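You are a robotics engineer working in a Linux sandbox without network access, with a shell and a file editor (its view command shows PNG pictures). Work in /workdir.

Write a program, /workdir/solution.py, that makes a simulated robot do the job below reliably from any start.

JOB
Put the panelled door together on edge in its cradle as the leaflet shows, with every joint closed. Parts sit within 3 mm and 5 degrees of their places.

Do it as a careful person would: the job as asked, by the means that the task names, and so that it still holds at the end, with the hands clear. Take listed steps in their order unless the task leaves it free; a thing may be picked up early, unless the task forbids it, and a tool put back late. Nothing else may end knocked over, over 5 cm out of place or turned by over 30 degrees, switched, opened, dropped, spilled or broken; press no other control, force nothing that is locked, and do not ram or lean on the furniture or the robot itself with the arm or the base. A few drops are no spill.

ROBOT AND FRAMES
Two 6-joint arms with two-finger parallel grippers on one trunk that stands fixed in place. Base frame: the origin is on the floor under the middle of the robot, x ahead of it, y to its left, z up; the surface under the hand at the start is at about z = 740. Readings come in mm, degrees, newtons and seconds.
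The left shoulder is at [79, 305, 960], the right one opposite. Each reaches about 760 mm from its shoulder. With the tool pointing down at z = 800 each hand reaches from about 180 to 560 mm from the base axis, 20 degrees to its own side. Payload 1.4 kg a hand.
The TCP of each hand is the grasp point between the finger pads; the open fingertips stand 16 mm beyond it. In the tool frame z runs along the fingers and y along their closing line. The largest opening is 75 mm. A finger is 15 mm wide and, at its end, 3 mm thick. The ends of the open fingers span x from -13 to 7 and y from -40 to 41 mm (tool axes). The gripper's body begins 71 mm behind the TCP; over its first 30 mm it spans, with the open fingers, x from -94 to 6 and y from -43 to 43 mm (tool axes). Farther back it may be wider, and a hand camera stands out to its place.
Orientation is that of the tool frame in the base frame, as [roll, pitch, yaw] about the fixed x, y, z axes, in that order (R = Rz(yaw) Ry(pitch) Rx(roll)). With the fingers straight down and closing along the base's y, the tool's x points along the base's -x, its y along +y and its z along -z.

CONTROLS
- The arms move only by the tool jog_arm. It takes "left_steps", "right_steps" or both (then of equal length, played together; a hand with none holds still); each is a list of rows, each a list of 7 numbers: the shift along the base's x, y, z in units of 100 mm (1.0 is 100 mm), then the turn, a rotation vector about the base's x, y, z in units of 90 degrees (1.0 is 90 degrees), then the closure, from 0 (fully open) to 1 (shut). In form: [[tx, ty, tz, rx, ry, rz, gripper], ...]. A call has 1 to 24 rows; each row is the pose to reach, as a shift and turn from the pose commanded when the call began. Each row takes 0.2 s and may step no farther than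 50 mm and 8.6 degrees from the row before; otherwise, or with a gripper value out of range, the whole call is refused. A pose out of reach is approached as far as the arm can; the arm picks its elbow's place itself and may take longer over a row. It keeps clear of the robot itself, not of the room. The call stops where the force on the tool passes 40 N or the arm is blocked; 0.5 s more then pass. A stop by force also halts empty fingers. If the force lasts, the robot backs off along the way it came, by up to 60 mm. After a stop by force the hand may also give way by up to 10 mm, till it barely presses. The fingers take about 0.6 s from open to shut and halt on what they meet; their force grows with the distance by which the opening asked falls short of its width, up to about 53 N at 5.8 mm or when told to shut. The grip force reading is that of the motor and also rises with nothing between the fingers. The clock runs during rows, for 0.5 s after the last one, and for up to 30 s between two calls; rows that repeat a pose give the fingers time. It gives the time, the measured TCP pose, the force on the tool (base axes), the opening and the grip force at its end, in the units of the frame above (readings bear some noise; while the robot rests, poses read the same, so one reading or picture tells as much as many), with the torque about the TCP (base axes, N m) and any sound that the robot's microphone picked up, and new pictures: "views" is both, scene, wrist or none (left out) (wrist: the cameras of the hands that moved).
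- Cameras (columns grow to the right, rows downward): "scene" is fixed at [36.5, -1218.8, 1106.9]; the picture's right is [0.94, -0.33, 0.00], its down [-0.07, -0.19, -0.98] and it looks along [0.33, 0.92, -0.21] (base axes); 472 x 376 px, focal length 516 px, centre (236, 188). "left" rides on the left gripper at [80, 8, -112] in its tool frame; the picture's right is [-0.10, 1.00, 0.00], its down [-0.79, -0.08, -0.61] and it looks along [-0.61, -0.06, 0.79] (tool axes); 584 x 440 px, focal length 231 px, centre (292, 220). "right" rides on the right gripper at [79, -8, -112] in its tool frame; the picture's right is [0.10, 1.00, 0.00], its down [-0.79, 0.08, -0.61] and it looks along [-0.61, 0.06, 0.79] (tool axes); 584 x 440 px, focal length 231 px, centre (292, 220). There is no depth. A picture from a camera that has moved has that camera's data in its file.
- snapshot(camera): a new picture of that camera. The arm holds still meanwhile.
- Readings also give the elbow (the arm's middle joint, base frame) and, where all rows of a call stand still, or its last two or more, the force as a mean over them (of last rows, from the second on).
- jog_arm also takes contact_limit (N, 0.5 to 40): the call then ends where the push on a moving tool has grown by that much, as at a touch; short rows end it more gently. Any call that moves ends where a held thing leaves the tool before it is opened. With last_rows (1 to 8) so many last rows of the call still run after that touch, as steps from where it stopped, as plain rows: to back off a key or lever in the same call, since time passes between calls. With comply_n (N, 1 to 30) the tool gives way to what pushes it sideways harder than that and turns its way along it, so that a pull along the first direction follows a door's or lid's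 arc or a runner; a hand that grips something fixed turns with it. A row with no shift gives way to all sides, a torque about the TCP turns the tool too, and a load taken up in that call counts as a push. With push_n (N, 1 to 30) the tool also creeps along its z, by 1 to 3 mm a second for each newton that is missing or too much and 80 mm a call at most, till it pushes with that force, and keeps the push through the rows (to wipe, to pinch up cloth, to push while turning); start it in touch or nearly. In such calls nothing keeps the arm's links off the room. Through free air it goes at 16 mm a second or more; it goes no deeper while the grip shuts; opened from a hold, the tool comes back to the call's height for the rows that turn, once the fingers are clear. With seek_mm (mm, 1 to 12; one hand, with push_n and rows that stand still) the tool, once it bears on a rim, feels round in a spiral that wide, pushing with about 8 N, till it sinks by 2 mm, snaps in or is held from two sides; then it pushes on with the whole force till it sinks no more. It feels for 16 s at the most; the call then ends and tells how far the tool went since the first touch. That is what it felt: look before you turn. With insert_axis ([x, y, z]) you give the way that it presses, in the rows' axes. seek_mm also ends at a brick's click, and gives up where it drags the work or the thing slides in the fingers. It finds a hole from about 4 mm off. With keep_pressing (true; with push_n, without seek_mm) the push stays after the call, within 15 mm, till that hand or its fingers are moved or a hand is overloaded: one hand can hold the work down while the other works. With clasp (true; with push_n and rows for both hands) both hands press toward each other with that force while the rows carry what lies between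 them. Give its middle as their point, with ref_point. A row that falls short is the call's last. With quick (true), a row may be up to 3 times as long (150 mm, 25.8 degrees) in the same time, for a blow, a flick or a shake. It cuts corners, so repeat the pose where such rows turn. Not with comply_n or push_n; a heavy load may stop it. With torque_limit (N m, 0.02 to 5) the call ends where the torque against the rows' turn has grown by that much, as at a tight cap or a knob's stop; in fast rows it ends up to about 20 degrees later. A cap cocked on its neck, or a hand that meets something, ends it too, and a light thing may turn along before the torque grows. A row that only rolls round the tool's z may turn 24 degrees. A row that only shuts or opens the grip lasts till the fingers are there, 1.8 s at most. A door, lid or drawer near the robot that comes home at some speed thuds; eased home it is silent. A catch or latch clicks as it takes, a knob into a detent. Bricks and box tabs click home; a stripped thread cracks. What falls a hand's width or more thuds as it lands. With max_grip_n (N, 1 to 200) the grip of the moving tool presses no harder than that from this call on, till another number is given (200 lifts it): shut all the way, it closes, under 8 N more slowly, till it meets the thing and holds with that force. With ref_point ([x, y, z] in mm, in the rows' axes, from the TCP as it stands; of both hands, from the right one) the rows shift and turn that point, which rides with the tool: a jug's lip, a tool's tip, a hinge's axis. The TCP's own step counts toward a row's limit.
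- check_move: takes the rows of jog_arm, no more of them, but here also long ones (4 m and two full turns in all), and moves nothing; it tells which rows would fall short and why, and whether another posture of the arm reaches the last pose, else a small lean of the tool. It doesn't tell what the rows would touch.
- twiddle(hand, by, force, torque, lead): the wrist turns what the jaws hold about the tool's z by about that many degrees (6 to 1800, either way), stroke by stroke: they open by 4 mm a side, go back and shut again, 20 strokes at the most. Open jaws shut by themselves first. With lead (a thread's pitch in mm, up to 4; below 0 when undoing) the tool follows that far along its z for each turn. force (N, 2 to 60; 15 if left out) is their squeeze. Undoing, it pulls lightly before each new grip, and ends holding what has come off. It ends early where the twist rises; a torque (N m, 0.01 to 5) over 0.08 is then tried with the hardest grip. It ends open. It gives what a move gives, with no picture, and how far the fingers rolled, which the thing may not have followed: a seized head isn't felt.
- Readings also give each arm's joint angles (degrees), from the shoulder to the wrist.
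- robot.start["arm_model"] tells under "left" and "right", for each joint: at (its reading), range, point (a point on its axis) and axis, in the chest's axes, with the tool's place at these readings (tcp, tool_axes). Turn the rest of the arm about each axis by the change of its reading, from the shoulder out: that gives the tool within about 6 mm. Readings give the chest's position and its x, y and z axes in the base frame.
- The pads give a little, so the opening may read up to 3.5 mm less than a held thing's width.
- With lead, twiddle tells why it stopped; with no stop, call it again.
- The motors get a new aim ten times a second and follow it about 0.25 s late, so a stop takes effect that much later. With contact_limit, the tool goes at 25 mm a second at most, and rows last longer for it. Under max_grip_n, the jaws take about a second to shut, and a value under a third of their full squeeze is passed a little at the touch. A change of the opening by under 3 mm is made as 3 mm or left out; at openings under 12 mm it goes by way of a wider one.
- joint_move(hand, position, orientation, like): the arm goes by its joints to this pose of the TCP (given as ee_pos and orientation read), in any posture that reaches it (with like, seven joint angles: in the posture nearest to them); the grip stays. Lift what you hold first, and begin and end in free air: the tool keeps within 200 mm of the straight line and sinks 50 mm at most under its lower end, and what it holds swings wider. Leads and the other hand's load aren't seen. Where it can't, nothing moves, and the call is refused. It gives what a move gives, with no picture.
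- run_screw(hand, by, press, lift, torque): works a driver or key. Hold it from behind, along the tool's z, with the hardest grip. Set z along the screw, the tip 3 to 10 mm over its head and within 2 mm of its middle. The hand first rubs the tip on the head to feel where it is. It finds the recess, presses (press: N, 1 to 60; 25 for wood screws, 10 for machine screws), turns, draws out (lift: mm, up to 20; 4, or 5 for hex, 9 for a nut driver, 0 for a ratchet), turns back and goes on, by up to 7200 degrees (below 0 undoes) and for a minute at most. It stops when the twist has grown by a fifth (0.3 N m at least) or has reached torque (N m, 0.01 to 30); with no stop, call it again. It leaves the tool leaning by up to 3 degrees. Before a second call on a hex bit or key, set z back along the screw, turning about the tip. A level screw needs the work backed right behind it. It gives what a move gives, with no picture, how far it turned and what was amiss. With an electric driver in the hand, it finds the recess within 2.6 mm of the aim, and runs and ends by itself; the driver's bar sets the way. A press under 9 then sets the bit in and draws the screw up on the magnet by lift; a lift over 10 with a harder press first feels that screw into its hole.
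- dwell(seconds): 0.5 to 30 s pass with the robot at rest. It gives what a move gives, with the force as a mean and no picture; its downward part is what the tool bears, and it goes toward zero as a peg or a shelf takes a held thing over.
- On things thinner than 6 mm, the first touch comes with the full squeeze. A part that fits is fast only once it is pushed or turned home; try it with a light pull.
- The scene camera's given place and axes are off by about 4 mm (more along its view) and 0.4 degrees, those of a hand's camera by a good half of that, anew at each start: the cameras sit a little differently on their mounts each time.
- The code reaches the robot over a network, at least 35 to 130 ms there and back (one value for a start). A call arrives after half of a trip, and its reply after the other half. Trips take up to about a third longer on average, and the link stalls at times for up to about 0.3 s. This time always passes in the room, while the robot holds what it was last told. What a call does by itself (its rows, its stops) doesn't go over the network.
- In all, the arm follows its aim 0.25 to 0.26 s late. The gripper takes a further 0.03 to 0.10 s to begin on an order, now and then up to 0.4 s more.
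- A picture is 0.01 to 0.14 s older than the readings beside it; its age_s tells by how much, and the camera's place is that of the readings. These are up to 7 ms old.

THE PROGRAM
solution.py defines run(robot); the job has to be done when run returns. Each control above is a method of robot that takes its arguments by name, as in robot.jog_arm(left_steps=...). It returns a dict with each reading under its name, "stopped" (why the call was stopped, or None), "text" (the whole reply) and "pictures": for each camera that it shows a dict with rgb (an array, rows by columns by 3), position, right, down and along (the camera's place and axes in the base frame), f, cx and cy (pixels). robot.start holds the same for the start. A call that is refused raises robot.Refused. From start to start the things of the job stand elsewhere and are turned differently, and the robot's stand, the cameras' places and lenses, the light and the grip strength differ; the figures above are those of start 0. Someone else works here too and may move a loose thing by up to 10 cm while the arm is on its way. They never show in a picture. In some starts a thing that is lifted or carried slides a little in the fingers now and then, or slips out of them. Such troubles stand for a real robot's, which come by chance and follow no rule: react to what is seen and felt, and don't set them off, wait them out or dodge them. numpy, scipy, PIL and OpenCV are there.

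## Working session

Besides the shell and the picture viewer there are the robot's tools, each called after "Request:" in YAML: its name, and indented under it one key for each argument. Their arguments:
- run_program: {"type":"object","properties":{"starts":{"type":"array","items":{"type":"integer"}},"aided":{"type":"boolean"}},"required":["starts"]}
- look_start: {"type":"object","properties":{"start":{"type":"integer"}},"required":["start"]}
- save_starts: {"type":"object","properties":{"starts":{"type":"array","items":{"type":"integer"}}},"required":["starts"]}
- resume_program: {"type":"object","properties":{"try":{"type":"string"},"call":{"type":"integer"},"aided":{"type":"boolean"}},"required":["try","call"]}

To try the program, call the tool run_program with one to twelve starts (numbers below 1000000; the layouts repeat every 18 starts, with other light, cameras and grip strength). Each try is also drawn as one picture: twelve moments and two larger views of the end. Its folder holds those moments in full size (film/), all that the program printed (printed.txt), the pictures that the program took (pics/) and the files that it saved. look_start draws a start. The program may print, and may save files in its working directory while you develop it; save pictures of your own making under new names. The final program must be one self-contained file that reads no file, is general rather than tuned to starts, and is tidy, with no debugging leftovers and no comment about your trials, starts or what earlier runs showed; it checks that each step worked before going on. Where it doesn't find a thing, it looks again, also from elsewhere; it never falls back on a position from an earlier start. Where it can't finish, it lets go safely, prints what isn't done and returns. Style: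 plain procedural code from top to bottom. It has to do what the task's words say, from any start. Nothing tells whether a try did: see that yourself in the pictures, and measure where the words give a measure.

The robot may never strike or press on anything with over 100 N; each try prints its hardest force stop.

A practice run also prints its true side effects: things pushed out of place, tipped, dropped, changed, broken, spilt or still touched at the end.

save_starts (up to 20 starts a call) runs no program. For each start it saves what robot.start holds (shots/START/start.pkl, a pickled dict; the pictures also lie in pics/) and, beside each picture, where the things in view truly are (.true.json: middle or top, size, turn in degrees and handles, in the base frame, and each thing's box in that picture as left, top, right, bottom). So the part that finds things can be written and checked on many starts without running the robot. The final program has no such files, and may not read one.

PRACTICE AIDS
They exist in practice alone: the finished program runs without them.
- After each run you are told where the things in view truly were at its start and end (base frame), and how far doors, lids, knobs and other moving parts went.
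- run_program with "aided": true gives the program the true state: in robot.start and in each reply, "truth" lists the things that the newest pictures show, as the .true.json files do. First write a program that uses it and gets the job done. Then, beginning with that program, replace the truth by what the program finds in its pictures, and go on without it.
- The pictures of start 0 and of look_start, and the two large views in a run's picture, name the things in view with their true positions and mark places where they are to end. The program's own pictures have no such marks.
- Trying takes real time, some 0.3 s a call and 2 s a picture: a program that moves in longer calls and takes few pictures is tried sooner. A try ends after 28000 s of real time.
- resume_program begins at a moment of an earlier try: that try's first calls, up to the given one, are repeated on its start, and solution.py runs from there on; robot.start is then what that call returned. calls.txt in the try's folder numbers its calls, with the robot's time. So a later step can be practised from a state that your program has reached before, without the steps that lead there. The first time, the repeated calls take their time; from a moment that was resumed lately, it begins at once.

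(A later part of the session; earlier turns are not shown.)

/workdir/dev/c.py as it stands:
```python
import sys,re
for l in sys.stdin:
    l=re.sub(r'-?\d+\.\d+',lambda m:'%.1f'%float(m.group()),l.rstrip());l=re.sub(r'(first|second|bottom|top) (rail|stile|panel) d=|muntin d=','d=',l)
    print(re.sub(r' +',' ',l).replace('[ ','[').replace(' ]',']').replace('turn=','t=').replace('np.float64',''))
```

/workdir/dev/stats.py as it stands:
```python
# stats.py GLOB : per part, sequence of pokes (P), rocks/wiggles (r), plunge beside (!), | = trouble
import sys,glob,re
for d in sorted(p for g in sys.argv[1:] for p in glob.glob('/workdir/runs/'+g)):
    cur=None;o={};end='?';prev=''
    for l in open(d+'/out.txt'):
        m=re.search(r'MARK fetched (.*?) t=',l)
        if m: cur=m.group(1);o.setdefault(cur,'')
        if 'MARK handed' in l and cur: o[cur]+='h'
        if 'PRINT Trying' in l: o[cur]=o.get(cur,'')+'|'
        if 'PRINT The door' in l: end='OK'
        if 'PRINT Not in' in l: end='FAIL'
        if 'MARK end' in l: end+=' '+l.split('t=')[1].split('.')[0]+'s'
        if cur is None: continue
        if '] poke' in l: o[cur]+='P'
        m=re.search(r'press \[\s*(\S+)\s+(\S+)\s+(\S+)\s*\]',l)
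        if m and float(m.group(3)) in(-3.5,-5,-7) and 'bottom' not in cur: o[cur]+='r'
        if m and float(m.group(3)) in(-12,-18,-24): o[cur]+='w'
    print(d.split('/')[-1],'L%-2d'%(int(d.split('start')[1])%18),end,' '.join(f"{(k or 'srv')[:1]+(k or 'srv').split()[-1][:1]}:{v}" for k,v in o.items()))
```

```bash
cd /workdir; cat src/f_grasp.py; cat dev/hook.py dev/watch.py
```

```text
# ---------------------------------------------------------------- choosing grasps

FLIPS = [pose(rot(180 * axis)) for axis in (0 * EZ, EZ, EY, EX)]
SAME_LOOK = {"bottom stile": FLIPS[:2], "top stile": FLIPS[:2], "rail": FLIPS[::2], "muntin": FLIPS, "panel": FLIPS}
DEPTH = {"bottom stile": 22, "top stile": 18, "rail": 18, "muntin": 18, "panel": 144}
LEAN = {"bottom stile": 16}
HANDOVER_COST = 3.0
SEATS = {"bottom stile": pose(None, (0, 0, 30)), "first rail": pose(None, (0, 122, 117)),
         "second rail": FLIPS[1] @ pose(None, (0, 122, 117)), "muntin": pose(None, (0, 0, 117)),
         "first panel": pose(None, (0, 60, 117)), "second panel": pose(None, (0, -60, 117)),
         "top stile": pose(None, (0, 0, 204))}


def seat(S, name):
    return where(S, "cradle") @ SEATS[name]


def foot_of(name):
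    """The middle of a part's lower end."""
    return MODELS[KINDS[name]]["low"].min(0) * EZ


def backed(T, distance):
    return T @ pose(None, (0, 0, -distance))


def withdrawn(kind, T):
    """Where a hand goes that has let go of a part in the door."""
    return backed(T, 28) if kind in ("rail", "muntin") else shifted(backed(T, 15), 30 * EZ)


@cache
def grasp_list(kind):
    """Tool poses in a part's frame, and how little each is liked."""
    if kind == "panel":
        found = [(tool((0, y, z), yaw, tilt), abs(y) / 40 + abs(52 - z) / 30 + abs(tilt - 20) / 80)
                 for yaw in (90, -90) for tilt in range(-90, 101, 5) for y in range(-40, 41, 10) for z in (66, 52, 36, 15)]
    elif kind in ("rail", "muntin"):
        found = [(pose(rot(yaw * EZ)) @ tool((7 - np.dot((11, 16), rot(tilt * EZ)[:2, 0]), 0, z), 0, tilt),
                  abs(z + 15) / 30 + abs(tilt - 68) / 20)
                 for yaw in (0, 180) for tilt in range(45, 101, 5) for z in range(-45, 58, 14)]
    else:
        found = [(tool((0, y, z), yaw, tilt), abs(y) / 25 + abs(tilt) / 25 + z / 20)
                 for yaw in (90, -90) for tilt in range(-30, 81, 5) for y in range(-108, 109, 18) for z in (3, 10)]
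    G, dislike = np.array([G for G, _ in found]), np.array([cost for _, cost in found])
    fits = gap(hand_balls(GRIP_WIDTH[kind] + 12), G, as_boxes([(MODELS[kind], pose())])) > 3
    return G[fits], dislike[fits]


def awkward(S, hand, T):
    """A cost for each run of tool poses that grows near the joints' limits; infinite beyond them."""
    room = leeway(solve(S, hand, T)).min(-1)
    return np.where(room > 2, np.maximum(18 - room, 0) ** 2 / 50, np.inf)


def clumsy(S, hand, T):
    """A cost for each tool pose that grows as the arm nears a singular posture, where it follows badly."""
    J = jacobian(hand, solve(S, hand, T), T[:, :3, 3]) * np.repeat((0.0573, 0.1), 3)[:, None]
    return (np.maximum(0.032 - np.linalg.svd(J, compute_uv=False)[:, -1], 0) / 0.01) ** 2


def crowded(T, boxes):
    """An infinite cost for each tool pose where the gripper's bulk has no room."""
    balls = hand_balls(0)
    return np.where(gap(balls[balls[:, 3] > 5], T, boxes) > 2, 0, np.inf) if len(T) else 0


def pick_poses(T):
    return np.stack([T, backed(T, 22), backed(T, 45), shifted(T, 30 * EZ)], -3)


def all_grasps(kind):
    """The grasps under each flip of the part, and how little each is liked."""
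    G, dislike = grasp_list(kind)
    return np.concatenate([flip @ G for flip in SAME_LOOK[kind]]), np.tile(dislike, len(SAME_LOOK[kind]))


def takings(S, name, hand, poses, opening):
    """The cost of each tool pose for picking a part up, and a test of whether the hand has room for it."""
    poses, boxes = pick_poses(poses), obstacles(S)

    @cache
    def has_room(k):
        return np.all(clearance(S, hand, solve(S, hand, poses[k, :3]), hand_balls(opening), boxes) > (0.5, 3, 6))

    cost = awkward(S, hand, poses)
    cost[np.isfinite(cost)] += crowded(poses[np.isfinite(cost), 0], boxes)
    return cost, has_room


def puttings(S, name, hand, G):
    """The cost of each grasp at the part's seat, and how far over the seat each has to let go (None: no room at all)."""
    kind, goal = KINDS[name], seat(S, name)
    boxes, balls = obstacles(S, skip=name), hand_balls(GRIP_WIDTH[kind] + 10)
    ups = np.linspace(0, DEPTH[kind], 13 if kind == "panel" else 3)
    highest = ups[5] if kind == "panel" else 0

    @cache
    def height(k):
        T = shifted(goal @ G[k], ups[:, None] * EZ)
        Q = solve(S, hand, np.array([*T, *withdrawn(kind, T)]))
        going, leaving = ((leeway(Q) > 2) & (clearance(S, hand, np.nan_to_num(Q), balls, boxes) > 5)).reshape(2, -1)
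        return next((up for n, up in enumerate(ups) if up <= highest and going[n:].all() and leaving[n]), None)

    entry = turned(shifted(goal, (DEPTH[kind] + 10) * EZ), -LEAN.get(kind, 0) * EY, apply(goal, foot_of(name)) + DEPTH[kind] * EZ)
    poses = np.stack([shifted(goal, highest * EZ) @ G, shifted(goal, (DEPTH[kind] + 6) * EZ) @ G, shifted(entry, 18 * EZ) @ G], 1)
    cost = awkward(S, hand, poses)
    some = np.isfinite(cost)
    cost[some] += clumsy(S, hand, poses[some, 1]) + crowded(poses[some, 0], boxes)
    for failed in [put for other, putter, put in S.failures if (other, putter) == (name, hand)]:
        cost += 2 * np.exp(-np.linalg.norm(turn_of(G @ inv(failed)), axis=-1) / 15)
    return cost, height


def cheapest(cost, test, count):
    """Indices of the lowest costs that pass the test."""
    order = (np.unravel_index(k, cost.shape) for k in np.argsort(cost, None)[:min(500, np.isfinite(cost).sum())])
    return list(islice((index for index in order if test(*index)), count))


def stage(cost, hand, grasp, flip=pose(), height=0.0, place=None, then=None):
    """A hand's hold on a part. Either the part is passed on at a place, or it is flipped and let go at a height."""
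    return SimpleNamespace(cost=cost, hand=hand, grasp=grasp, flip=flip, height=height, place=place, then=then)


@cache
def meeting_places():
    points = np.random.default_rng(0).uniform((230, -120, 950), (470, 120, 1270), (5000, 3))
    return pose(Rot.random(len(points), random_state=0).as_matrix(), points)


def passes(S, name, gives, gets, count):
    """The best ways to pass a part on, from one of the first holds to one of the second."""
    if not gives or not gets:
        return []
    giver, getter, places, opening = gives[0].hand, gets[0].hand, meeting_places(), GRIP_WIDTH[KINDS[name]] + 18
    gives = gives[::len(gives) // 60 + 1]

    def strained(hold):
        room = np.minimum(*(leeway(ik(hold.hand, places @ backed(hold.grasp, distance))) for distance in (0, 60)))
        return hold.cost + np.where(room > 9, np.maximum(32 - room, 0) ** 2 / 250, np.inf)

    giving = np.array([strained(give) + (places[:, 2, 3] - 950) / 300 for give in gives])
    getting = np.array([strained(get) for get in gets])
    balls, boxes = hand_balls(opening), obstacles(S, skip=name)
    apart = np.array([gap(balls, np.array([get.grasp for get in gets]), as_boxes([(gripper_body(opening), give.grasp)]))
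                      for give in gives])
    place = np.array([(costs + getting).argmin(1) for costs in giving])
    cost = np.take_along_axis(giving, place, 1) + getting[np.arange(len(gets)), place]
    cost += HANDOVER_COST + np.where(apart > 6, np.maximum(22 - apart, 0) / 8, np.inf)

    def has_space(i, j):
        Q, R = (solve(S, hold.hand, np.array([backed(places[place[i, j]] @ hold.grasp, d) for d in (0, 30, 60)]))
                for hold in (gives[i], gets[j]))
        return (min(leeway(Q).min(), leeway(R).min()) > 5
                and clearance(S, giver, Q, np.vstack([balls, part_balls(name, inv(gives[i].grasp))]), boxes).min() > 30
                and clearance(S, getter, R, balls, boxes).min() > 30
                and clearance(S, getter, R, balls, as_boxes(arm_bodies(S, giver, Q[0])[1:])).min() > 30
                and clearance(S, giver, Q, balls, as_boxes(arm_bodies(S, getter, R[0])[1:])).min() > 30)

    cost[cost > cost.min(1, keepdims=True) + (np.inf if count == 1 else 1e-6)] = np.inf
    return [stage(cost[i, j], giver, gives[i].grasp, place=places[place[i, j]], then=gets[j])
            for i, j in cheapest(cost, has_space, count)]


def plan_part(S, name):
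    """The first hold of the best way to bring a part to its seat, in one hand or passed on once or twice."""
    kind, holder = KINDS[name], S.things[name].hand
    flips = SAME_LOOK[kind]
    G, dislike = grasp_list(kind)
    first, first_dislike = (grip_of(S, name)[None], np.zeros(1)) if holder else all_grasps(kind)
    plans, takes, puts = [], {}, {}
    for hand in HANDS:
        put_cost, height = puttings(S, name, hand, G)
        puts[hand] = sorted((stage(put_cost[k] + dislike[k] + height(k) / 25, hand, flip @ G[k], flip, height(k))
                             for k, in cheapest(put_cost + dislike, lambda k: height(k) is not None, 60) for flip in flips),
                            key=lambda put: put.cost)[:100]
        if holder:
            takes[hand] = [stage(0.0, hand, first[0])] * (hand == holder)
            put_cost, height = puttings(S, name, hand, inv(np.array(flips)) @ first[0])
            plans += [stage(put_cost[k] + height(k) / 25, hand, first[0], flips[k], height(k))
                      for k, in cheapest(put_cost, lambda k: hand == holder and height(k) is not None, 4)]
            continue
        take_cost, has_room = takings(S, name, hand, where(S, name) @ first, GRIP_WIDTH[kind] + 18)
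        takes[hand] = [stage(take_cost[k] + first_dislike[k] / 4, hand, first[k]) for k, in cheapest(take_cost, has_room, 120)]
        cost = (take_cost + first_dislike).reshape(len(flips), -1) + put_cost
        plans += [stage(cost[f, k] + height(k) / 25, hand, flips[f] @ G[k], flips[f], height(k))
                  for f, k in cheapest(cost, lambda f, k: height(k) is not None and has_room(f * len(G) + k), 12)]
    if min((plan.cost for plan in plans), default=np.inf) > HANDOVER_COST + 1:
        plans += [plan for hand in HANDS for plan in passes(S, name, takes[hand], puts[OTHER[hand]], 1)]
    if not plans:
        for hand in HANDS:
            middle = [stage(cost / 4, OTHER[hand], grasp) for grasp, cost in zip(*all_grasps(kind))]
            middle = [middle[k] for k in np.random.default_rng(0).permutation(len(middle))[:240]]
            onward = [plan for k in range(0, 240, 48) for plan in passes(S, name, middle[k:k + 48], puts[hand] if takes[hand] else [], 12)]
            plans += passes(S, name, takes[hand], onward, 1)
    return min(plans, key=lambda plan: plan.cost, default=None)


import pickle as _pickle, copy as _copy, traceback as _tb
np.set_printoptions(precision=2,suppress=True,linewidth=200)
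_LOG=[];_G=SimpleNamespace(out=None,calls=0,checks=0,t=0,cpu0=0,S=None)
def P(*a):
    if _G.out is None: _G.out=open('out.txt','w')
    _print(f'[{_G.calls}]',*a,file=_G.out,flush=True)
def _dump(S):
    d={k:v for k,v in vars(S).items() if k!='robot'}
    return _pickle.dumps(d)
class _Spy:
    def __init__(s,r): s.r=r;s.start=r.start;s.Refused=r.Refused
    def __getattr__(s,n):
        f=getattr(s.r,n)
        if n=='check_move':
            def c(**k):
                r=f(**k);_G.checks+=1
                if 'short' in r['text']: P('CHECK',r['text'][:150])
                return r
            return c
        def g(**k):
            st=_dump(_G.S) if _G.S is not None else None
            r=f(**k);_G.calls+=1;_G.t=r.get('t',_G.t)
            if st is not None and not r.get('pictures'): st=_pickle.dumps({a:b for a,b in _pickle.loads(st).items() if a!='P'})
            if len(_LOG)>0: _pickle.dump(_LOG.pop(),_G.log)
            if n!='snapshot': _G.last=r
            _LOG.append(dict(n=_G.calls,name=n,args=k,reply=r,S=st))
            if r.get('stopped'): P('STOPPED',r['stopped'])
            return r
        return g
def _mark(S,tag):
    P('MARK',tag,f't={_G.t} cpu={_time.process_time()-_G.cpu0:.0f} real={_time.monotonic()-_G.t0:.0f} checks={_G.checks}')
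    open(f'state_{_G.calls}.pkl','wb').write(_dump(S))
_run0=run;_new0=new_state
def new_state(robot):
    if _STATE is not None: _G.calls=_STATE[0];_G.S=SimpleNamespace(robot=robot,**_pickle.loads(_STATE[1]))
    else: _G.S=_new0(robot)
    return _G.S
def run(robot):
    _watchdog(2000);_G.log=open('log.pkl','wb');_G.cpu0=_time.process_time();_G.t0=_time.monotonic();_G.verbose=0
    try: _run0(_Spy(robot))
    except BaseException as e:
        P(_tb.format_exc());print('EXC',repr(e)[:200])
    _mark(_G.S,'end')
    _pickle.dump(_LOG.pop(),_G.log);_G.log.close()
    _sig.alarm(0)
_look0=look
def look(S,hand):
    v=_look0(S,hand)
    P('look',hand,' '.join(f"{n[:3]}{n[-3:]}:{a}/{b:.2f}" for n,(a,b) in v['seen'].items()),'LOST '+','.join(v['lost']) if v['lost'] else '')
    _LOG[-1]['after']=_dump(S)
    return v
_refit0=refit
def refit(S,view,name,*a):
    T=where(S,name);b=view['seen'].get(name);_refit0(S,view,name,*a)
    if view['seen'].get(name) is not b: P('REFIT',name,'%.2f>%.2f'%(b[1] if b else 0,view['seen'][name][1]),(inv(T)@where(S,name))[:3,3].round(1),turn_of(inv(T)@where(S,name)).round(1))
_move0=move
def move(S,hand,Q):
    _move0(S,hand,Q);a=S.arms[hand]
    if getattr(_G,'verbose',1): P('move',hand,len(Q),'err',Q[-1]-a.q,'sag',a.sag)
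def rel(S,name,point=(0,0,0)):
    T=inv(seat(S,name))@where(S,name)
    return "d=%.1f %.1f %.1f t=%.1f %.1f %.1f"%(*(apply(T,point)-point),*turn_of(T))
def force(S,h):
    r=_G.last
    return "F=%.0f %.0f %.0f w=%.1f"%(*(r.get(h+"_mean force") or r[h+"_force"]),r[h+"_width"])
def desc(o,goal=pose()):
    if not o: return '----NONE----'
    c=o.cost;hs=o.hand[0]
    while o.then: o=o.then;hs+=o.hand[0]
    g=inv(o.flip)@o.grasp;T=goal@g;z=T[:3,2]
    return f"{hs} c{c:.1f} p{g[1,3]:.0f},{g[2,3]:.0f} dir{np.degrees(np.arctan2(z[1],z[0])):.0f}/{np.degrees(np.arccos(-z[2])):.0f}{'u' if T[2,0]>.01 else ''} h{o.height:.0f}"
def _wrap(n,after):
    f=globals()[n]
    def g(S,*a,**k):
        r=f(S,*a,**k);after(S,r,*a,**k);return r
    globals()[n]=g
def _held(S): return ' | '.join(rel(S,a.holds,foot_of(a.holds))+' '+force(S,h) for h,a in S.arms.items() if a.holds)
_wrap('place',lambda S,r,*a,**k:P('place',_held(S)))
_wrap('press',lambda S,r,n,ps,F,p,**k:P('press',np.array(F,float).reshape(-1,3)[-1],_held(S)))
_wrap('poke',lambda S,r,n,b,*a:P('poke',b.round(1),_held(S)))
def _tips(S):
    if not any(a.holds in PANELS+('top stile',) for a in S.arms.values()): return ''
    return 'tips '+' '.join('%.1f,%.1f'%tuple(offset(S,n,(0,0,75))[:2]) for n in ('first rail','muntin','second rail'))
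_wrap('watch',lambda S,r,*a,**k:P('   watch',_held(S),_tips(S)))
_wrap('plan_part',lambda S,r,n,*a,**k:P('plan',n,desc(r,seat(S,n))))
_wrap('close_on',lambda S,r,n,h,*a,**k:P('hold',n,h,r,force(S,h)))
_wrap('turn_round',lambda S,r,n:P('MARK turn',n,S.holder_turn))
_wrap('free_panel',lambda S,r,n,h:P('MARK freed',r,where(S,'holder')[:3,3],(inv(where(S,'holder'))@where(S,n))[:3,3]))
_wrap('sort_sticks',lambda S,r,*a:_mark(S,'sorted'))
_wrap('fetch',lambda S,r,n:_mark(S,'fetched '+n))
_wrap('hand_over',lambda S,r,n,*a:_mark(S,'handed'))
_wrap('check_door',lambda S,r:_mark(S,'checked %d '%len(S.done)+' '.join('%.1f/%.1f'%tuple(ends(S,n)[:,2]) for n in S.done[-1:])))
_print=print
def print(*a,**k): _print(*a,**k);P('MARK PRINT',*a)
_back0=back_off
def back_off(S):
    P('TRACE',' < '.join(f'{f.name}:{f.lineno}' for f in _tb.extract_tb(_sys.exc_info()[2])[::-1] if f.name!='g'));_back0(S)

import os as _os, threading as _th, time as _time, sys as _sys, signal as _sig
class _Timeout(BaseException): pass
def _watchdog(limit):
    def f():
        t0=_time.monotonic()
        e=_th.Event()
        while _time.monotonic()-t0<limit+40: e.wait(2)
        print('WATCHDOG kill',flush=True); _os._exit(3)
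    _th.Thread(target=f,daemon=True).start()
    def g(*a): raise _Timeout()
    try:
        _sig.signal(_sig.SIGALRM,g); _sig.alarm(int(limit))
    except Exception as e: print('no alarm',e)
```

```bash
cd /workdir; cat src/g_work.py
```

```text
# ---------------------------------------------------------------- taking parts

def reach_for(S, name, hand, G, opening):
    """Brings open fingers to the pose G on a part. Tells whether the part was still in its place."""
    planned = where(S, name)
    set_fingers(S, hand, opening)
    travel(S, hand, solve(S, hand, backed(planned @ G, 45)))
    for distance in (22, 0):
        view = look(S, hand)
        if name in STICKS + STILES and not S.things[name].hand and name not in S.missing:
            along = EY if name in STILES else EZ
            refit(S, view, name, pose(None, np.outer((-18, -9, 9, 18), along)), np.r_[0.1 + 3 * along, 0.1, 0.1, 0.1])
        if name in S.in_holder and name in view["lost"]:
            S.missing = S.missing | S.in_holder | {"holder"}
        if name in S.missing or np.linalg.norm((where(S, name) - planned)[:3, 3]) > 14:
            return False
        settle(S, hand, backed(where(S, name) @ G, distance), 1.5)
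    return True


def close_on(S, name, hand, G):
    """Shuts a hand on a part. Tells whether the part now lies between its pads."""
    width = GRIP_WIDTH[KINDS[name]]
    if not reach_for(S, name, hand, G, width + 18):
        return False
    set_fingers(S, hand, 0)
    if not width - (7.5 if name in PANELS else 5.5) < S.arms[hand].width < width + 2.5:
        set_fingers(S, hand, width + 18)
        glide(S, hand, backed(hand_pose(S, hand), 45))
        return False
    T = hand_pose(S, hand)
    off = inv(T) @ where(S, name) @ G
    off = twist(np.r_[off[:3, 3], turn_of(off)] * (1, 0, 1, 0, 1, 0))
    define(S, name, T @ off @ inv(G), (2.5, 0.4, 2.5, 1, 1.5, 0.7), hand_state(S, hand)[1], hand, T)
    S.arms[hand].holds, S.in_holder = name, S.in_holder - {name}
    return True


def turn_round(S, name):
    """Turns a part that can't be taken as it lies, by pinching it askew. A panel turns its holder along."""
    things = S.in_holder | {"holder"} if name in S.in_holder else {name}
    so_far, opening = S.holder_turn * (name in PANELS), GRIP_WIDTH[KINDS[name]] + 30
    before, options = where(S, min(things, key=len)), []
    G, dislike = all_grasps(KINDS[name])
    for angle in np.array([-24, -16, -8, 8, 16, 24]) - so_far:
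        trial, cost = fork(S), abs(angle + so_far) / 8
        for thing in things:
            define(trial, thing, turned(where(S, thing), angle * EZ, where(S, name)[:3, 3]), 0.1)
        if name not in PANELS and gap(part_balls(name, where(trial, name)), pose(None, 5 * EZ), obstacles(S, skip=name)) < 3:
            continue
        for part in sorted(things - {"holder"}):
            plan = plan_part(trial, part)
            cost += plan.cost if plan else np.inf if part == name else 30
            define(trial, part, seat(S, part), 0.1)
        poses = where(S, name) @ G
        poses[:, :3, :3] = rot(angle * EZ) @ poses[:, :3, :3]
        for hand in HANDS if np.isfinite(cost) and 4 < abs(angle) < 30 else ():
            take_cost, has_room = takings(S, name, hand, poses, opening)
            take_cost += np.linalg.norm((poses - where(S, name))[:, :2, 3], axis=1) / 20
            options += [(cost + take_cost[k], hand, poses[k], angle) for k, in cheapest(take_cost + dislike, has_room, 1)]
    if not options:
        raise Trouble(f"no hand can bring the {name} to its place")
    _, hand, T, angle = min(options, key=lambda option: option[0])
    park(S, OTHER[hand])
    if reach_for(S, name, hand, inv(where(S, name)) @ T, opening):
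        for less in (8, 14, 20, 26, 32, 38, 75, 12):
            set_fingers(S, hand, opening - less)
        for thing in things:
            define(S, thing, turned(where(S, thing), angle * EZ, T[:3, 3]), (5, 5, 0.2, 0.2, 0.2, 4))
        S.missing, S.holder_turn = S.missing | things, S.holder_turn + angle * (name in PANELS)
        glide(S, hand, backed(hand_pose(S, hand), 45))
        find_missing(S)
        if name in PANELS:
            S.holder_turn += turn_of(where(S, "holder") @ inv(before))[2] - angle


def free_panel(S, name, hand):
    """Draws a panel out of its slot, or leaves it there again if the holder comes along. Tells whether it is out."""
    low, holder = hand_pose(S, hand), where(S, "holder")
    leant = turned(low, -1.5 * np.sign(SLOTS[name][0, 3]) * holder[:3, 1], apply(where(S, name), foot_of(name)))
    move(S, hand, postures(S, hand, [shifted(leant, up * EZ) for up in (0, 0, 8, 16, 26, 36)]))
    settle(S, hand, shifted(leant, 34 * EZ), 4)
    loosen(S, "holder", (2, 2, 0, 0, 0, 1.5))
    with suppress(NoWay):
        view = go_look(S, [OTHER[hand]], corners(S, "holder"), 180, 480)
        refit(S, view, "holder", pose(None, np.outer((12, 22, 32), EZ)), (3, 3, 3, 2, 3, 2))
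    park(S, OTHER[hand])
    if where(S, "holder")[2, 3] < TABLE + 8:
        return True
    define(S, "holder", holder, (5, 5, 0.2, 0.2, 0.2, 4))
    slide(S, name, low @ inv(grip_of(S, name)), -3 * EZ, 8)
    slotted = hand_pose(S, hand)[2, 3] < low[2, 3] + 8
    if slotted:
        let_go(S, name)
        S.in_holder = S.in_holder | {name}
    else:
        settle(S, hand, shifted(low, 45 * EZ), 4)
    S.missing = S.missing | S.in_holder | {"holder"}
    return not slotted


def fetch(S, name):
    """Picks a part up, unless a hand has it already. Gives the plan for it."""
    for _ in range(6):
        if not S.things[name].hand:
            find_missing(S)
        if name in S.tumbled:
            inspect(S, name)
            S.tumbled = S.tumbled - {name}
        plan, in_holder = plan_part(S, name), name in S.in_holder
        if S.things[name].hand:
            if plan is None:
                raise Trouble(f"no hand can bring the {name} to its place")
            return plan
        if plan is None:
            turn_round(S, name)
            continue
        park(S, OTHER[plan.hand])
        if in_holder:
            loosen(S, "holder", (1.5, 1.5, 0, 0, 0, 0.7))
        if not close_on(S, name, plan.hand, plan.grasp):
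            continue
        if not in_holder:
            glide(S, plan.hand, shifted(hand_pose(S, plan.hand), 34 * EZ))
        if not in_holder or free_panel(S, name, plan.hand):
            look(S, plan.hand)
            return plan
    raise Trouble(f"I can't get hold of the {name}")


def hand_over(S, name, plan):
    giver, taker = plan.hand, plan.then.hand
    travel(S, giver, solve(S, giver, plan.place @ grip_of(S, name)))
    if name in PANELS:
        loosen(S, name, (2, 0.1, 2, 0.3, 2, 0.3), hand_pose(S, giver))
        with suppress(NoWay):
            go_look(S, [taker], corners(S, name), 190, 330, np.outer(BOTH, where(S, name)[:3, 0]))
    if not close_on(S, name, taker, plan.then.grasp):
        raise Trouble(f"the {taker} hand didn't get the {name}")
    S.arms[giver].holds = None
    set_fingers(S, giver, GRIP_WIDTH[KINDS[name]] + 18)
    glide(S, giver, backed(hand_pose(S, giver), 55))
    look(S, giver)
    park(S, giver)


# ---------------------------------------------------------------- mating parts

def offset(S, name, point):
    """How far a point of a part is from its place, in the door's axes."""
    return where(S, "cradle")[:3, :3].T @ (apply(where(S, name), point) - apply(seat(S, name), point))


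def raised(S, name, up, aside=(0, 0)):
    return shifted(seat(S, name), where(S, "cradle")[:3, :3] @ (*aside, up))


def leaning(goal, pivot, shift, lean):
    """A part's pose, turned about its pivot and shifted from its goal, both in the goal's axes."""
    return goal @ pose(rot(lean), np.add(pivot, shift)) @ pose(None, -np.asarray(pivot, float))


def place(S, name, T, within=1.0, point=(0, 0, 0)):
    """Brings a held part through free air to a pose."""
    grip = grip_of(S, name)
    settle(S, S.things[name].hand, T @ grip, within, apply(inv(grip), point))


def press(S, name, poses, force, point):
    """Leads a held part through poses while it pushes with a force at one of its points."""
    hand, grip = S.things[name].hand, grip_of(S, name)
    Q = postures(S, hand, [T @ grip for T in poses])
    torque = np.degrees(np.asarray(force, float) @ jacobian(hand, S.arms[hand].q, apply(where(S, name), point))[:3]) / 1000
    aims = lead(S, hand, Q)
    for share in (1, 0.8, 0.6, 0.4, 0):
        if send(S, hand, aims + share * torque / STIFFNESS) != UNREACHED:
            return
    raise NoWay(f"the {hand} hand {UNREACHED}")


def slide(S, name, T, force=(0, 0, 0), steps=4, point=(0, 0, 0)):
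    press(S, name, [between(where(S, name), T, min(k / steps, 1)) for k in range(1, steps + 3)], force, point)


def bring(S, name, plan):
    """Carries a part to over its seat, and sets the other hand to watch. Gives the hands whose cameras see it."""
    hand, kind = plan.hand, KINDS[name]
    grip, half = grip_of(S, name), MODELS[kind]["high"][0, 1]
    above = leaning(seat(S, name), foot_of(name), (0, 0, DEPTH[kind] + 26), (0, -LEAN.get(kind, 0), 0))
    travel(S, hand, solve(S, hand, above @ grip))
    loosen(S, name, (2, 0.1, 2, 0.3, 2, 0.3), hand_pose(S, hand))
    look(S, hand)
    points = apply(raised(S, name, DEPTH[kind]), foot_of(name) + np.array(
        [(x, y, z) for x in (-11, 11) for y in (-half, 0, half) for z in (-8, 2, 25)]))
    across = np.cross(EZ, points.mean(0) - camera_state(S, {"hand": hand})[0][:3, 3])
    faces = 0.9 * np.outer(BOTH, across / np.linalg.norm(across)) + 0.44 * EZ
    lowest = raised(S, name, plan.height) @ grip
    later = [body for T in (lowest, withdrawn(kind, lowest)) for body in arm_bodies(S, hand, solve(S, hand, T))]
    try:
        go_look(S, [OTHER[hand]], points, 130 + half / 3, 330, faces, later)
    except NoWay:
        return [hand]
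    return [hand, OTHER[hand]]


def sway(S, amount):
    """Takes the parts that are in the door to be at their seats, but leaning by about so many degrees."""
    carrier, pitch = "cradle", 0.05
    for name in [name for name in SEATS if name in S.done]:
        T = seat(S, name)
        define(S, name, T, (0.3, 0.4, 0.25, pitch, 0.15 + amount, 0.1), thing_state(S, carrier)[1], frame=T @ pose(None, foot_of(name)))
        carrier, pitch = name if name in STILES else carrier, 0.1 + amount / 2


def watch(S, eyes, amount=0.6):
    sway(S, amount)
    for hand in eyes:
        look(S, hand)


def cradle_stile(S, name, eyes):
    """Leads the stile into the cradle, which has no chamfer: one edge first, against an end and a side, then upright."""
    corner = np.array([-10, 140, -18])

    def at(roll, pitch, x, y, z):
        return leaning(seat(S, name), corner, (x - 0.5, 0.5 - y, z), (-pitch, -roll, 0))

    for up in (29, 25):
        place(S, name, at(16, 3, 4.5, 8, up), 1.5, corner)
        watch(S, eyes)
    down = (0, 0, 0.5, 0.5, -1), (0, 0, -6), 6
    for T, force, steps in (((16, 3, 4, 8, 15), (0, 0, -1), 3), ((16, 3, 3, 3, 15.5), (0, 7, -0.5), 4),
                            ((16, -0.5, 2, -2, 15.5), (0, 5, -2), 4), ((16, 0, -2, -1, 15.5), (-2, 3, -2), 3),
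                            ((0, 0, -1, -1, 11), (-2, 2, -2), 8), down):
        slide(S, name, at(*T), force, steps, corner * EZ)
    watch(S, eyes)
    if np.diff(ends(S, name)[:, 2])[0] > 10:
        for T, force, steps in (((0, 3, 0.5, -1, 7), (0, 7, -1), 4), ((0, 2, 0.5, -1, 5), (0, 4, -5), 3), down):
            slide(S, name, at(*T), force, steps, corner * EZ)
        watch(S, eyes)
    return ends(S, name)[:, 2].max() < DEPTH[name] - 5


def wiggle(S, name, T, push, sway=2.5):
    """Pushes a part down toward a pose while the push circles, so that it slips off edges."""
    angles = np.arange(12) * np.pi / 3
    forces = np.c_[sway * np.cos(angles), sway * np.sin(angles), np.full(12, -push)]
    press(S, name, [T] * 14, [*forces, -push * EZ, -push * EZ], foot_of(name))


def ends(S, name):
    """How far the two ends of a part's lower edge are from their places."""
    half = min(MODELS[KINDS[name]]["high"][0, 1], 122) * (name not in STICKS)
    return np.array([offset(S, name, foot_of(name) + s * half * EY) for s in BOTH])


def poke(S, name, bias, swing):
    """Lifts a part and sets it down on its mates. Each joint takes a run-up, so that it lags alike each time."""
    hand, grip, depth = S.things[name].hand, grip_of(S, name), DEPTH[KINDS[name]]
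    top = depth + (28 if name in PANELS else 11)
    rise = np.linspace(0, top - ends(S, name)[:, 2].min(), 4)[1:]
    heights = [top, top, *np.arange(top, depth + 4, -4), *(depth + np.array([3, 1, -1, -3, -5, -6, -6, -6]))]
    poses = [shifted(where(S, name), up * EZ) for up in rise]
    poses += [leaning(seat(S, name), foot_of(name), bias[:3] + up * EZ, bias[3:]) for up in heights]
    Q = postures(S, hand, [T @ grip for T in poses])
    Q[3:5] += swing
    send(S, hand, lead(S, hand, Q))


def rock(S, name, push, sideways):
    """Leads a part round on the frame, which sways along and slips under it at the ends of its play."""
    foot, middle, angles = foot_of(name), raised(S, name, DEPTH[KINDS[name]] - 3), np.arange(1, 19) * np.pi / 9
    swings = np.r_[np.c_[np.sin(angles), np.cos(angles)], np.zeros((3, 2))]
    poses = [leaning(middle, foot, (10 * x, 3 * y, 0), (0, 2 * x, 0)) for x, y in swings]
    press(S, name, poses, np.c_[sideways * swings, np.full(len(swings), -push)], foot)


def drift(S, name):
    """How far the tips of the sticks under a part have swayed."""
    under = [stick for stick in STICKS if name not in STICKS and abs(SEATS[stick][1, 3] - SEATS[name][1, 3]) < 130]
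    return sum(offset(S, stick, 75 * EZ) * (1, 1, 0) / len(under) for stick in under)


def entered(S, name):
    off = ends(S, name) - drift(S, name)
    return off[:, 2].max() < DEPTH[KINDS[name]] - 3.5 and np.abs(off[:, :2]).max() < (5 if name in STICKS else 7)


def enter(S, name, eyes):
    """Sets a part onto its mates, and corrects the aim by where it lands. Tells whether it has gone in."""
    hand, depth, foot = S.things[name].hand, DEPTH[KINDS[name]], foot_of(name)
    swing = np.where(jacobian(hand, S.arms[hand].q, apply(where(S, name), foot))[2] > -0.01, 0.7, -0.7)
    bias, lags = np.zeros(6), []
    for k in range(7):
        poke(S, name, bias, swing)
        watch(S, eyes, 0.2)
        landing = inv(seat(S, name)) @ where(S, name)
        lags.append(np.r_[(apply(landing, foot) - foot - drift(S, name))[:2], 0, turn_of(landing)] - bias)
        bias = -np.clip(np.mean(lags[-3:] if k > 2 else lags[-2:] if k > 1 else lags[-1:], 0), -8, 8)
        off = ends(S, name) - drift(S, name)
        near = np.abs(off[:, :2]).max() < (2 if name in STICKS else 3) or off[:, 2].min() < depth - 1.5
        for sideways in ((2.5,) if name in STICKS else (1.5, 2.5, 3.5, 4.5)) * int(near):
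            if entered(S, name) or ends(S, name)[:, 2].max() < depth - 6:
                break
            if name in STICKS:
                wiggle(S, name, raised(S, name, depth - 4), 7, sideways)
            else:
                rock(S, name, 3.5 if name in PANELS else 5, sideways)
            watch(S, eyes)
        if entered(S, name):
            return True
    return False


def let_go(S, name):
    """Eases the push on a part, opens the fingers and draws the hand away."""
    hand, kind = S.things[name].hand, KINDS[name]
    arm = S.arms[hand]
    send(S, hand, [arm.q + arm.sag] * 2)
    T, rows = thing_state(S, name)
    define(S, name, T, 0.3, rows)
    arm.holds = None
    set_fingers(S, hand, GRIP_WIDTH[kind] + 14)
    send(S, hand, lead(S, hand, postures(S, hand, line(hand_pose(S, hand), withdrawn(kind, hand_pose(S, hand)), 6))))


def lower(S, name, plan, eyes):
    """Leads a part that has entered down to where the hand lets it go. Tells whether it has got there."""
    if name in PANELS:
        for up in np.linspace(DEPTH["panel"], plan.height, 5)[1:]:
            slide(S, name, raised(S, name, up), (0, 0, -0.5), 6)
            watch(S, eyes)
        return np.all(np.abs(ends(S, name)) < (5.5, 5.5, plan.height + 8))
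    slide(S, name, raised(S, name, -1), (0, 0, -4), 4)
    for push in (12, 18, 24):
        wiggle(S, name, raised(S, name, -1), push)
        slide(S, name, raised(S, name, 0), (0, 0, -2), 1)
        watch(S, eyes)
        if np.all(np.abs(ends(S, name)) < (3, 3, 1.5)):
            return True
    return False


def draw_out(S, name, eyes):
    """Lifts a part straight out of its seat."""
    for pull in (0, 3, 6):
        off, top = ends(S, name), DEPTH[KINDS[name]] + 10
        if off[:, 2].min() < top - 7:
            slide(S, name, raised(S, name, top, off.mean(0)[:2]), pull * EZ, int((top - off[:, 2].min()) / 8) + 2)
            watch(S, eyes[:pull])


def put_in(S, name, plan):
    T, rows = thing_state(S, name)
    define(S, name, T @ plan.flip, 0, rows, plan.hand)
    S.failures.append((name, plan.hand, grip_of(S, name)))
    eyes = bring(S, name, plan)
    mate = cradle_stile if name == "bottom stile" else enter
    for _ in range(3):
        if mate(S, name, eyes) and lower(S, name, plan, eyes):
            break
        draw_out(S, name, eyes)
    else:
        raise Trouble(f"the {name} doesn't go in")
    S.failures.pop()
    let_go(S, name)
    S.done.append(name)
    sway(S, 0)


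def face_colours(S, view, name):
    """The colours that a view shows of the nearer face of a part in the door."""
    C, (depth, half, _) = camera_state(S, view)[0], MODELS[KINDS[name]]["high"][0]
    T = inv(C) @ seat(S, name)
    face = np.meshgrid(depth * np.sign(inv(T)[0, 3]), np.linspace(-0.7, 0.7, 7) * half, np.arange(-63, 64, 7))
    X = apply(T, np.stack(face, -1).reshape(-1, 3))
    colours, seen = sample(view, view["rgb"], X)
    return colours[seen & (cast(scene_from(S, view, C), X / X[:, 2:])[0] > X[:, 2] - 6)] + 1


def fills_bay(S, view, name):
    """Whether a panel's bay shows dark walnut beside the muntin's light wood."""
    walnut, ash = face_colours(S, view, name), face_colours(S, view, "muntin")
    if min(len(walnut), len(ash)) < 20:
        return False
    red, green, _ = (walnut / np.median(ash, 0)).T
    return np.mean((green < 0.75) & (red > 1.08 * green)) > 0.8


def check_door(S):
    """Looks at the door, and takes the parts that aren't in their seats off the list of what is done."""
    doubts = set(S.done)
    for _ in range(4):
        sway(S, 0.1)
        newest = S.done[-1]
        loosen(S, newest, 1.5 * np.eye(6)[2])
        view = go_look(S, HANDS, np.vstack([corners(S, name) for name in S.done]), 190, 340, np.array([(-0.8, 0, 0.6), (0.8, 0, 0.6)]))
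        for name in [name for name in S.done if name not in PANELS and (name == newest or name in view["lost"])]:
            refit(S, view, name, pose(None, np.arange(0, 25, 6)[:, None] * EZ), (1, 1, 2, 1.5, 1.5, 0.5))
        doubts = {name for name in doubts if not (fills_bay(S, view, name) if name in PANELS else
                                                  name in view["seen"] and ends(S, name)[:, 2].max() < 2)}
        if not doubts:
            return
    for name in doubts:
        S.done.remove(name)
        if name in view["lost"] or name in PANELS:
            lose(S, name)


# ---------------------------------------------------------------- the job

def back_off(S):
    """After some trouble: eases both arms, frees them from the work and takes the empty hands aside."""
    for hand, arm in sorted(S.arms.items(), key=lambda item: item[1].holds is not None):
        with suppress(Trouble):
            send(S, hand, [arm.q + arm.sag] * 2)
        with suppress(Trouble):
            if arm.holds is None:
                set_fingers(S, hand, min(max(arm.width + 14, 45), 75))
            elif np.linalg.norm(offset(S, arm.holds, foot_of(arm.holds))[:2]) < 30:
                draw_out(S, arm.holds, [hand])
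        with suppress(Trouble):
            move(S, hand, np.array(way_out(S, hand, arm.q)))
        with suppress(Trouble):
            look(S, hand)
            if arm.holds is None:
                park(S, hand)


def lay_down(S, hand):
    """Lays what a hand holds on a free spot of the table."""
    name, rng = S.arms[hand].holds, np.random.default_rng(0)
    balls, boxes = carried_balls(S, hand), obstacles(S, hand)
    R = Rot.from_euler("ZYZ", rng.uniform((-180, 90, -180), (180, 180, 180), (3000, 3)), degrees=True).as_matrix()
    T = pose(R, rng.uniform((250, -550, 0), (650, 550, 0), (len(R), 3)))
    T[:, 2, 3] = TABLE + 3 - (apply(T, balls[:, :3])[..., 2] - balls[:, 3]).min(1)
    T = T[np.argsort((T @ inv(grip_of(S, name)))[:, 2, 3])]
    for low in T[leeway(solve(S, hand, T)) > 8]:
        Q = solve(S, hand, shifted(low, np.array([[0], [30], [60]]) * EZ))
        if leeway(Q).min() > 5 and np.all(clearance(S, hand, Q, balls, boxes) > (1, 25, 35)):
            travel(S, hand, Q[-1])
            glide(S, hand, low)
            let_go(S, name)
            return


def run(robot):
    S = new_state(robot)
    setbacks = 0
    while setbacks < 8 and len(S.done) < len(SEATS):
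        count = len(S.done)
        try:
            if not S.sorted:
                survey(S)
                sort_sticks(S)
            name = next(name for name in (*(arm.holds for arm in S.arms.values()), *SEATS) if name and name not in S.done)
            plan = fetch(S, name)
            while plan.then:
                hand_over(S, name, plan)
                plan = plan.then
            put_in(S, name, plan)
            check_door(S)
            park_both(S)
        except (Trouble, robot.Refused) as trouble:
            print(f"Trying again: {trouble}.")
            back_off(S)
        setbacks += max(count + 1 - len(S.done), 0)
    for hand, arm in S.arms.items():
        with suppress(Trouble):
            if arm.holds:
                lay_down(S, hand)
            park(S, hand)
    left = [name for name in SEATS if name not in S.done]
    print("Not in place: " + ", ".join(left) + "." if left else "The door is together.")
```

```bash
cd /workdir; python3 dev/stats.py '032*'; cat dev/ent.sh; ls runs | tail -30
```

```text
032_start38 L2  OK 782s bs:w fr:PPPPrw sr:hPPrPPPrPrPw mm:hPPrPw fp:PrrPPrPP sp:PPr ts:PPPrrw
032_start40 L4  FAIL 555s bs:w fr:hPw sr:hPPPrw||||||||
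032_start41 L5  OK 835s bs:w fr:hPPw sr:Prw mm:PPPrPrPw fp:hPPPrrrPrrrPrrrrPr sp:PPPr ts:PPrrrrPrw
032_start42 L6  FAIL 786s ss:||||||||
032_start43 L7  OK 1055s bs:w fr:hPw sr:hPPPrwPPPrw mm:Prw| fp:hPPPPrrrPrr sp:hPPr ts:Prww
032_start45 L9  OK 887s bs:w| fr:Prw sr:hPw mm:hPw fp:PPPrrrPPr sp:PP ts:|Prrw
032_start46 L10 FAIL 719s bs:w fr:hPPrw sr:hPPPrw mm:Prw||||||||
032_start47 L11 FAIL 1463s ss:| bs:w fr:PPrPrw sr:hPPPPrw mm:PPrw| fp:PPP sp:P|Prr|hhPrrrPrrrPrrrPrrrPPPrPPPPrrPPrr|hhPrrrrPrrPPrrrr|||
032_start52 L16 OK 726s bs:w fr:PPPPrw sr:hPPPw mm:PPPrw fp:Pr sp:Prr ts:Prrw
032_start55 L1  OK 736s bs:w fr:PPrw sr:hPrw mm:PPPrw fp:PPPrPrrr sp:PrrrPPPr ts:PrrrrPw
032_start62 L8  FAIL 1390s bs:w fr:hPrw sr:hPPPPPPrw||||||||
032_start67 L13 OK 1313s bs:w fr:PPrPPrPrPrPPPPPPrPrPrPPrPPrPrPrPr|hPPPw sr:hPrw mm:hPPPw fp:|hPrrPrrrPPrPPPPrPPPPrrPPr|PrrrPPPPPrrPrPrrPrrPPPr|PPr sp:PrrrPr ts:Pw
#!/bin/bash
# ent.sh RUN PART : pokes and watches of a part
awk -v p="MARK fetched $2" 'index($0,p){f=1} f&&/MARK checked/{exit} f' /workdir/runs/$1/out.txt | grep -E 'poke|watch|press|PRINT|STOP|REFIT|handed|plan' | python3 /workdir/dev/c.py | sed -E 's/ w=[0-9.]+//; s/(poke \[[^]]*\]).*/\1/; s/(press \[[^]]*\]).*/\1/' | awk '/poke|press/{printf "%s ", $0; next} {sub(/^\[[0-9]+\] watch/,""); print}' | cut -c1-200
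024_start31
025_start19
025_start31
026_start19
026_start31
027_start31
028_start31
030_start36
030_start44
030_start49
030_start50
031_start36
031_start37
031_start39
031_start44
031_start49
031_start50
032_start38
032_start40
032_start41
032_start42
032_start43
032_start45
032_start46
032_start47
032_start52
032_start55
032_start62
032_start67
035_start44
```

```bash
cd /workdir; for r in 032_start46 032_start47; do grep -E 'MARK|plan|STOP|TRACE|CHECK' runs/$r/out.txt | cut -c1-170 | tail -42; echo; done
```

```text
[27] MARK sorted t=54.4 cpu=4 real=32 checks=16
[27] plan bottom stile l c1.2 p0,10 dir-87/15 h0
[40] MARK fetched bottom stile t=76.0 cpu=5 real=42 checks=24
[69] MARK checked 1 -0.0/-0.0 t=117.7 cpu=7 real=73 checks=41
[72] plan first rail rl c5.7 p0,-31 dir3/70 h0
[83] MARK fetched first rail t=148.7 cpu=9 real=86 checks=50
[99] MARK handed t=182.7 cpu=10 real=107 checks=60
[123] MARK checked 2 -0.3/-0.3 t=223.7 cpu=13 real=141 checks=72
[126] plan second rail rl c6.0 p-0,25 dir3/55 h0
[135] MARK fetched second rail t=248.7 cpu=14 real=152 checks=79
[153] MARK handed t=285.0 cpu=15 real=177 checks=91
[181] MARK checked 3 0.1/0.1 t=331.0 cpu=18 real=210 checks=105
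[185] plan muntin r c0.4 p0,-17 dir3/75 h0
[194] MARK fetched muntin t=358.2 cpu=19 real=221 checks=113
[207] STOPPED stopped in row 15 (right hand): the arm was blocked; the commanded pose is now the measured one
[215] MARK checked 4 -0.1/-0.1 t=397.8 cpu=23 real=256 checks=124
[219] plan first panel l c5.8 p30,66 dir-87/75 h12
[228] MARK PRINT Trying again: something is in the way of the left hand.
[228] TRACE settle:810 < reach_for:1385 < close_on:1392 < fetch:1489 < run:1825
[238] plan first panel l c6.2 p40,66 dir-87/75 h24
[247] MARK PRINT Trying again: something is in the way of the left hand.
[247] TRACE settle:810 < reach_for:1385 < close_on:1392 < fetch:1489 < run:1825
[257] plan first panel l c5.8 p30,66 dir-87/75 h12
[266] MARK PRINT Trying again: something is in the way of the left hand.
[266] TRACE settle:810 < reach_for:1385 < close_on:1392 < fetch:1489 < run:1825
[276] plan first panel l c6.2 p40,66 dir-87/75 h24
[285] MARK PRINT Trying again: something is in the way of the left hand.
[285] TRACE settle:810 < reach_for:1385 < close_on:1392 < fetch:1489 < run:1825
[295] plan first panel l c6.0 p30,66 dir-87/75 h12
[304] MARK PRINT Trying again: something is in the way of the left hand.
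[304] TRACE settle:810 < reach_for:1385 < close_on:1392 < fetch:1489 < run:1825
[314] plan first panel l c6.1 p30,66 dir-87/75 h12
[323] MARK PRINT Trying again: something is in the way of the left hand.
[323] TRACE settle:810 < reach_for:1385 < close_on:1392 < fetch:1489 < run:1825
[333] plan first panel l c6.2 p40,66 dir-87/75 h24
[348] MARK PRINT Trying again: something is in the way of the left hand.
[348] TRACE settle:810 < reach_for:1385 < close_on:1392 < fetch:1489 < run:1825
[358] plan first panel l c6.0 p30,66 dir-87/75 h12
[367] MARK PRINT Trying again: something is in the way of the left hand.
[367] TRACE settle:810 < reach_for:1385 < close_on:1392 < fetch:1489 < run:1825
[377] MARK PRINT Not in place: first panel, second panel, top stile.
[377] MARK end t=719.0 cpu=36 real=387 checks=236

[258] plan second panel ----NONE----
[258] plan first panel r c5.9 p10,66 dir89/75 h60
[258] plan second panel r c4.9 p0,52 dir89/70 h24
[258] plan first panel r c5.6 p10,66 dir89/75 h60
[258] plan second panel r c5.4 p20,66 dir89/70 h12
[277] MARK turn first panel 16.568009394103505
[277] plan first panel r c5.8 p10,66 dir89/75 h60
[294] MARK PRINT Trying again: there is no free way for the left hand.
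[294] TRACE travel:777 < park:1041 < free_panel:1455 < fetch:1493 < run:1825
[301] plan first panel r c3.6 p13,69 dir89/74 h48
[301] MARK fetched first panel t=602.7 cpu=66 real=392 checks=169
[333] MARK checked 5 -0.5/-0.6 t=657.6 cpu=69 real=436 checks=183
[335] plan second panel r c4.9 p0,52 dir89/70 h24
[354] MARK freed True [ 626.29 -359.66  739.91] [ 26.67  -1.19 118.52]
[355] MARK fetched second panel t=722.9 cpu=83 real=478 checks=199
[364] MARK PRINT Trying again: the right hand can't reach there.
[364] TRACE postures:788 < poke:1633 < enter:1663 < put_in:1728 < run:1829
[374] plan second panel r c9.0 p-2,55 dir88/64 h24
[374] MARK fetched second panel t=761.7 cpu=85 real=504 checks=211
[388] MARK PRINT Trying again: the right hand can't reach there.
[388] TRACE postures:788 < poke:1633 < enter:1663 < put_in:1728 < run:1829
[398] plan second panel rlr c12.7 p0,66 dir89/65u h60
[398] MARK fetched second panel t=806.3 cpu=92 real=548 checks=224
[415] MARK handed t=849.4 cpu=94 real=573 checks=234
[433] MARK handed t=888.1 cpu=96 real=595 checks=245
[574] MARK PRINT Trying again: the second panel doesn't go in.
[574] TRACE put_in:1732 < run:1829
[583] plan second panel rlr c14.3 p10,66 dir89/60u h60
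[583] MARK fetched second panel t=1129.3 cpu=113 real=798 checks=302
[603] MARK handed t=1183.7 cpu=115 real=826 checks=315
[619] MARK handed t=1217.9 cpu=117 real=845 checks=324
[667] MARK PRINT Trying again: the right hand can't reach there.
[667] TRACE postures:788 < poke:1633 < enter:1663 < put_in:1728 < run:1829
[677] plan second panel rlr c14.5 p0,52 dir89/75 h36
[677] MARK fetched second panel t=1331.6 cpu=131 real=941 checks=349
[679] STOPPED stopped in row 18 (right hand): the held thing left the tool; the commanded pose is now the measured one
[679] MARK PRINT Trying again: the second panel has slipped out of the right hand.
[679] TRACE notice_drop:715 < send:735 < move:759 < move:1916 < travel:780 < hand_over:1501 < run:1827
[744] MARK PRINT Trying again: I can't find the second panel.
[744] TRACE survey:1072 < find_missing:1132 < fetch:1474 < run:1825
[752] MARK PRINT Not in place: second panel, top stile.
[752] MARK end t=1463.6 cpu=134 real=993 checks=391
```

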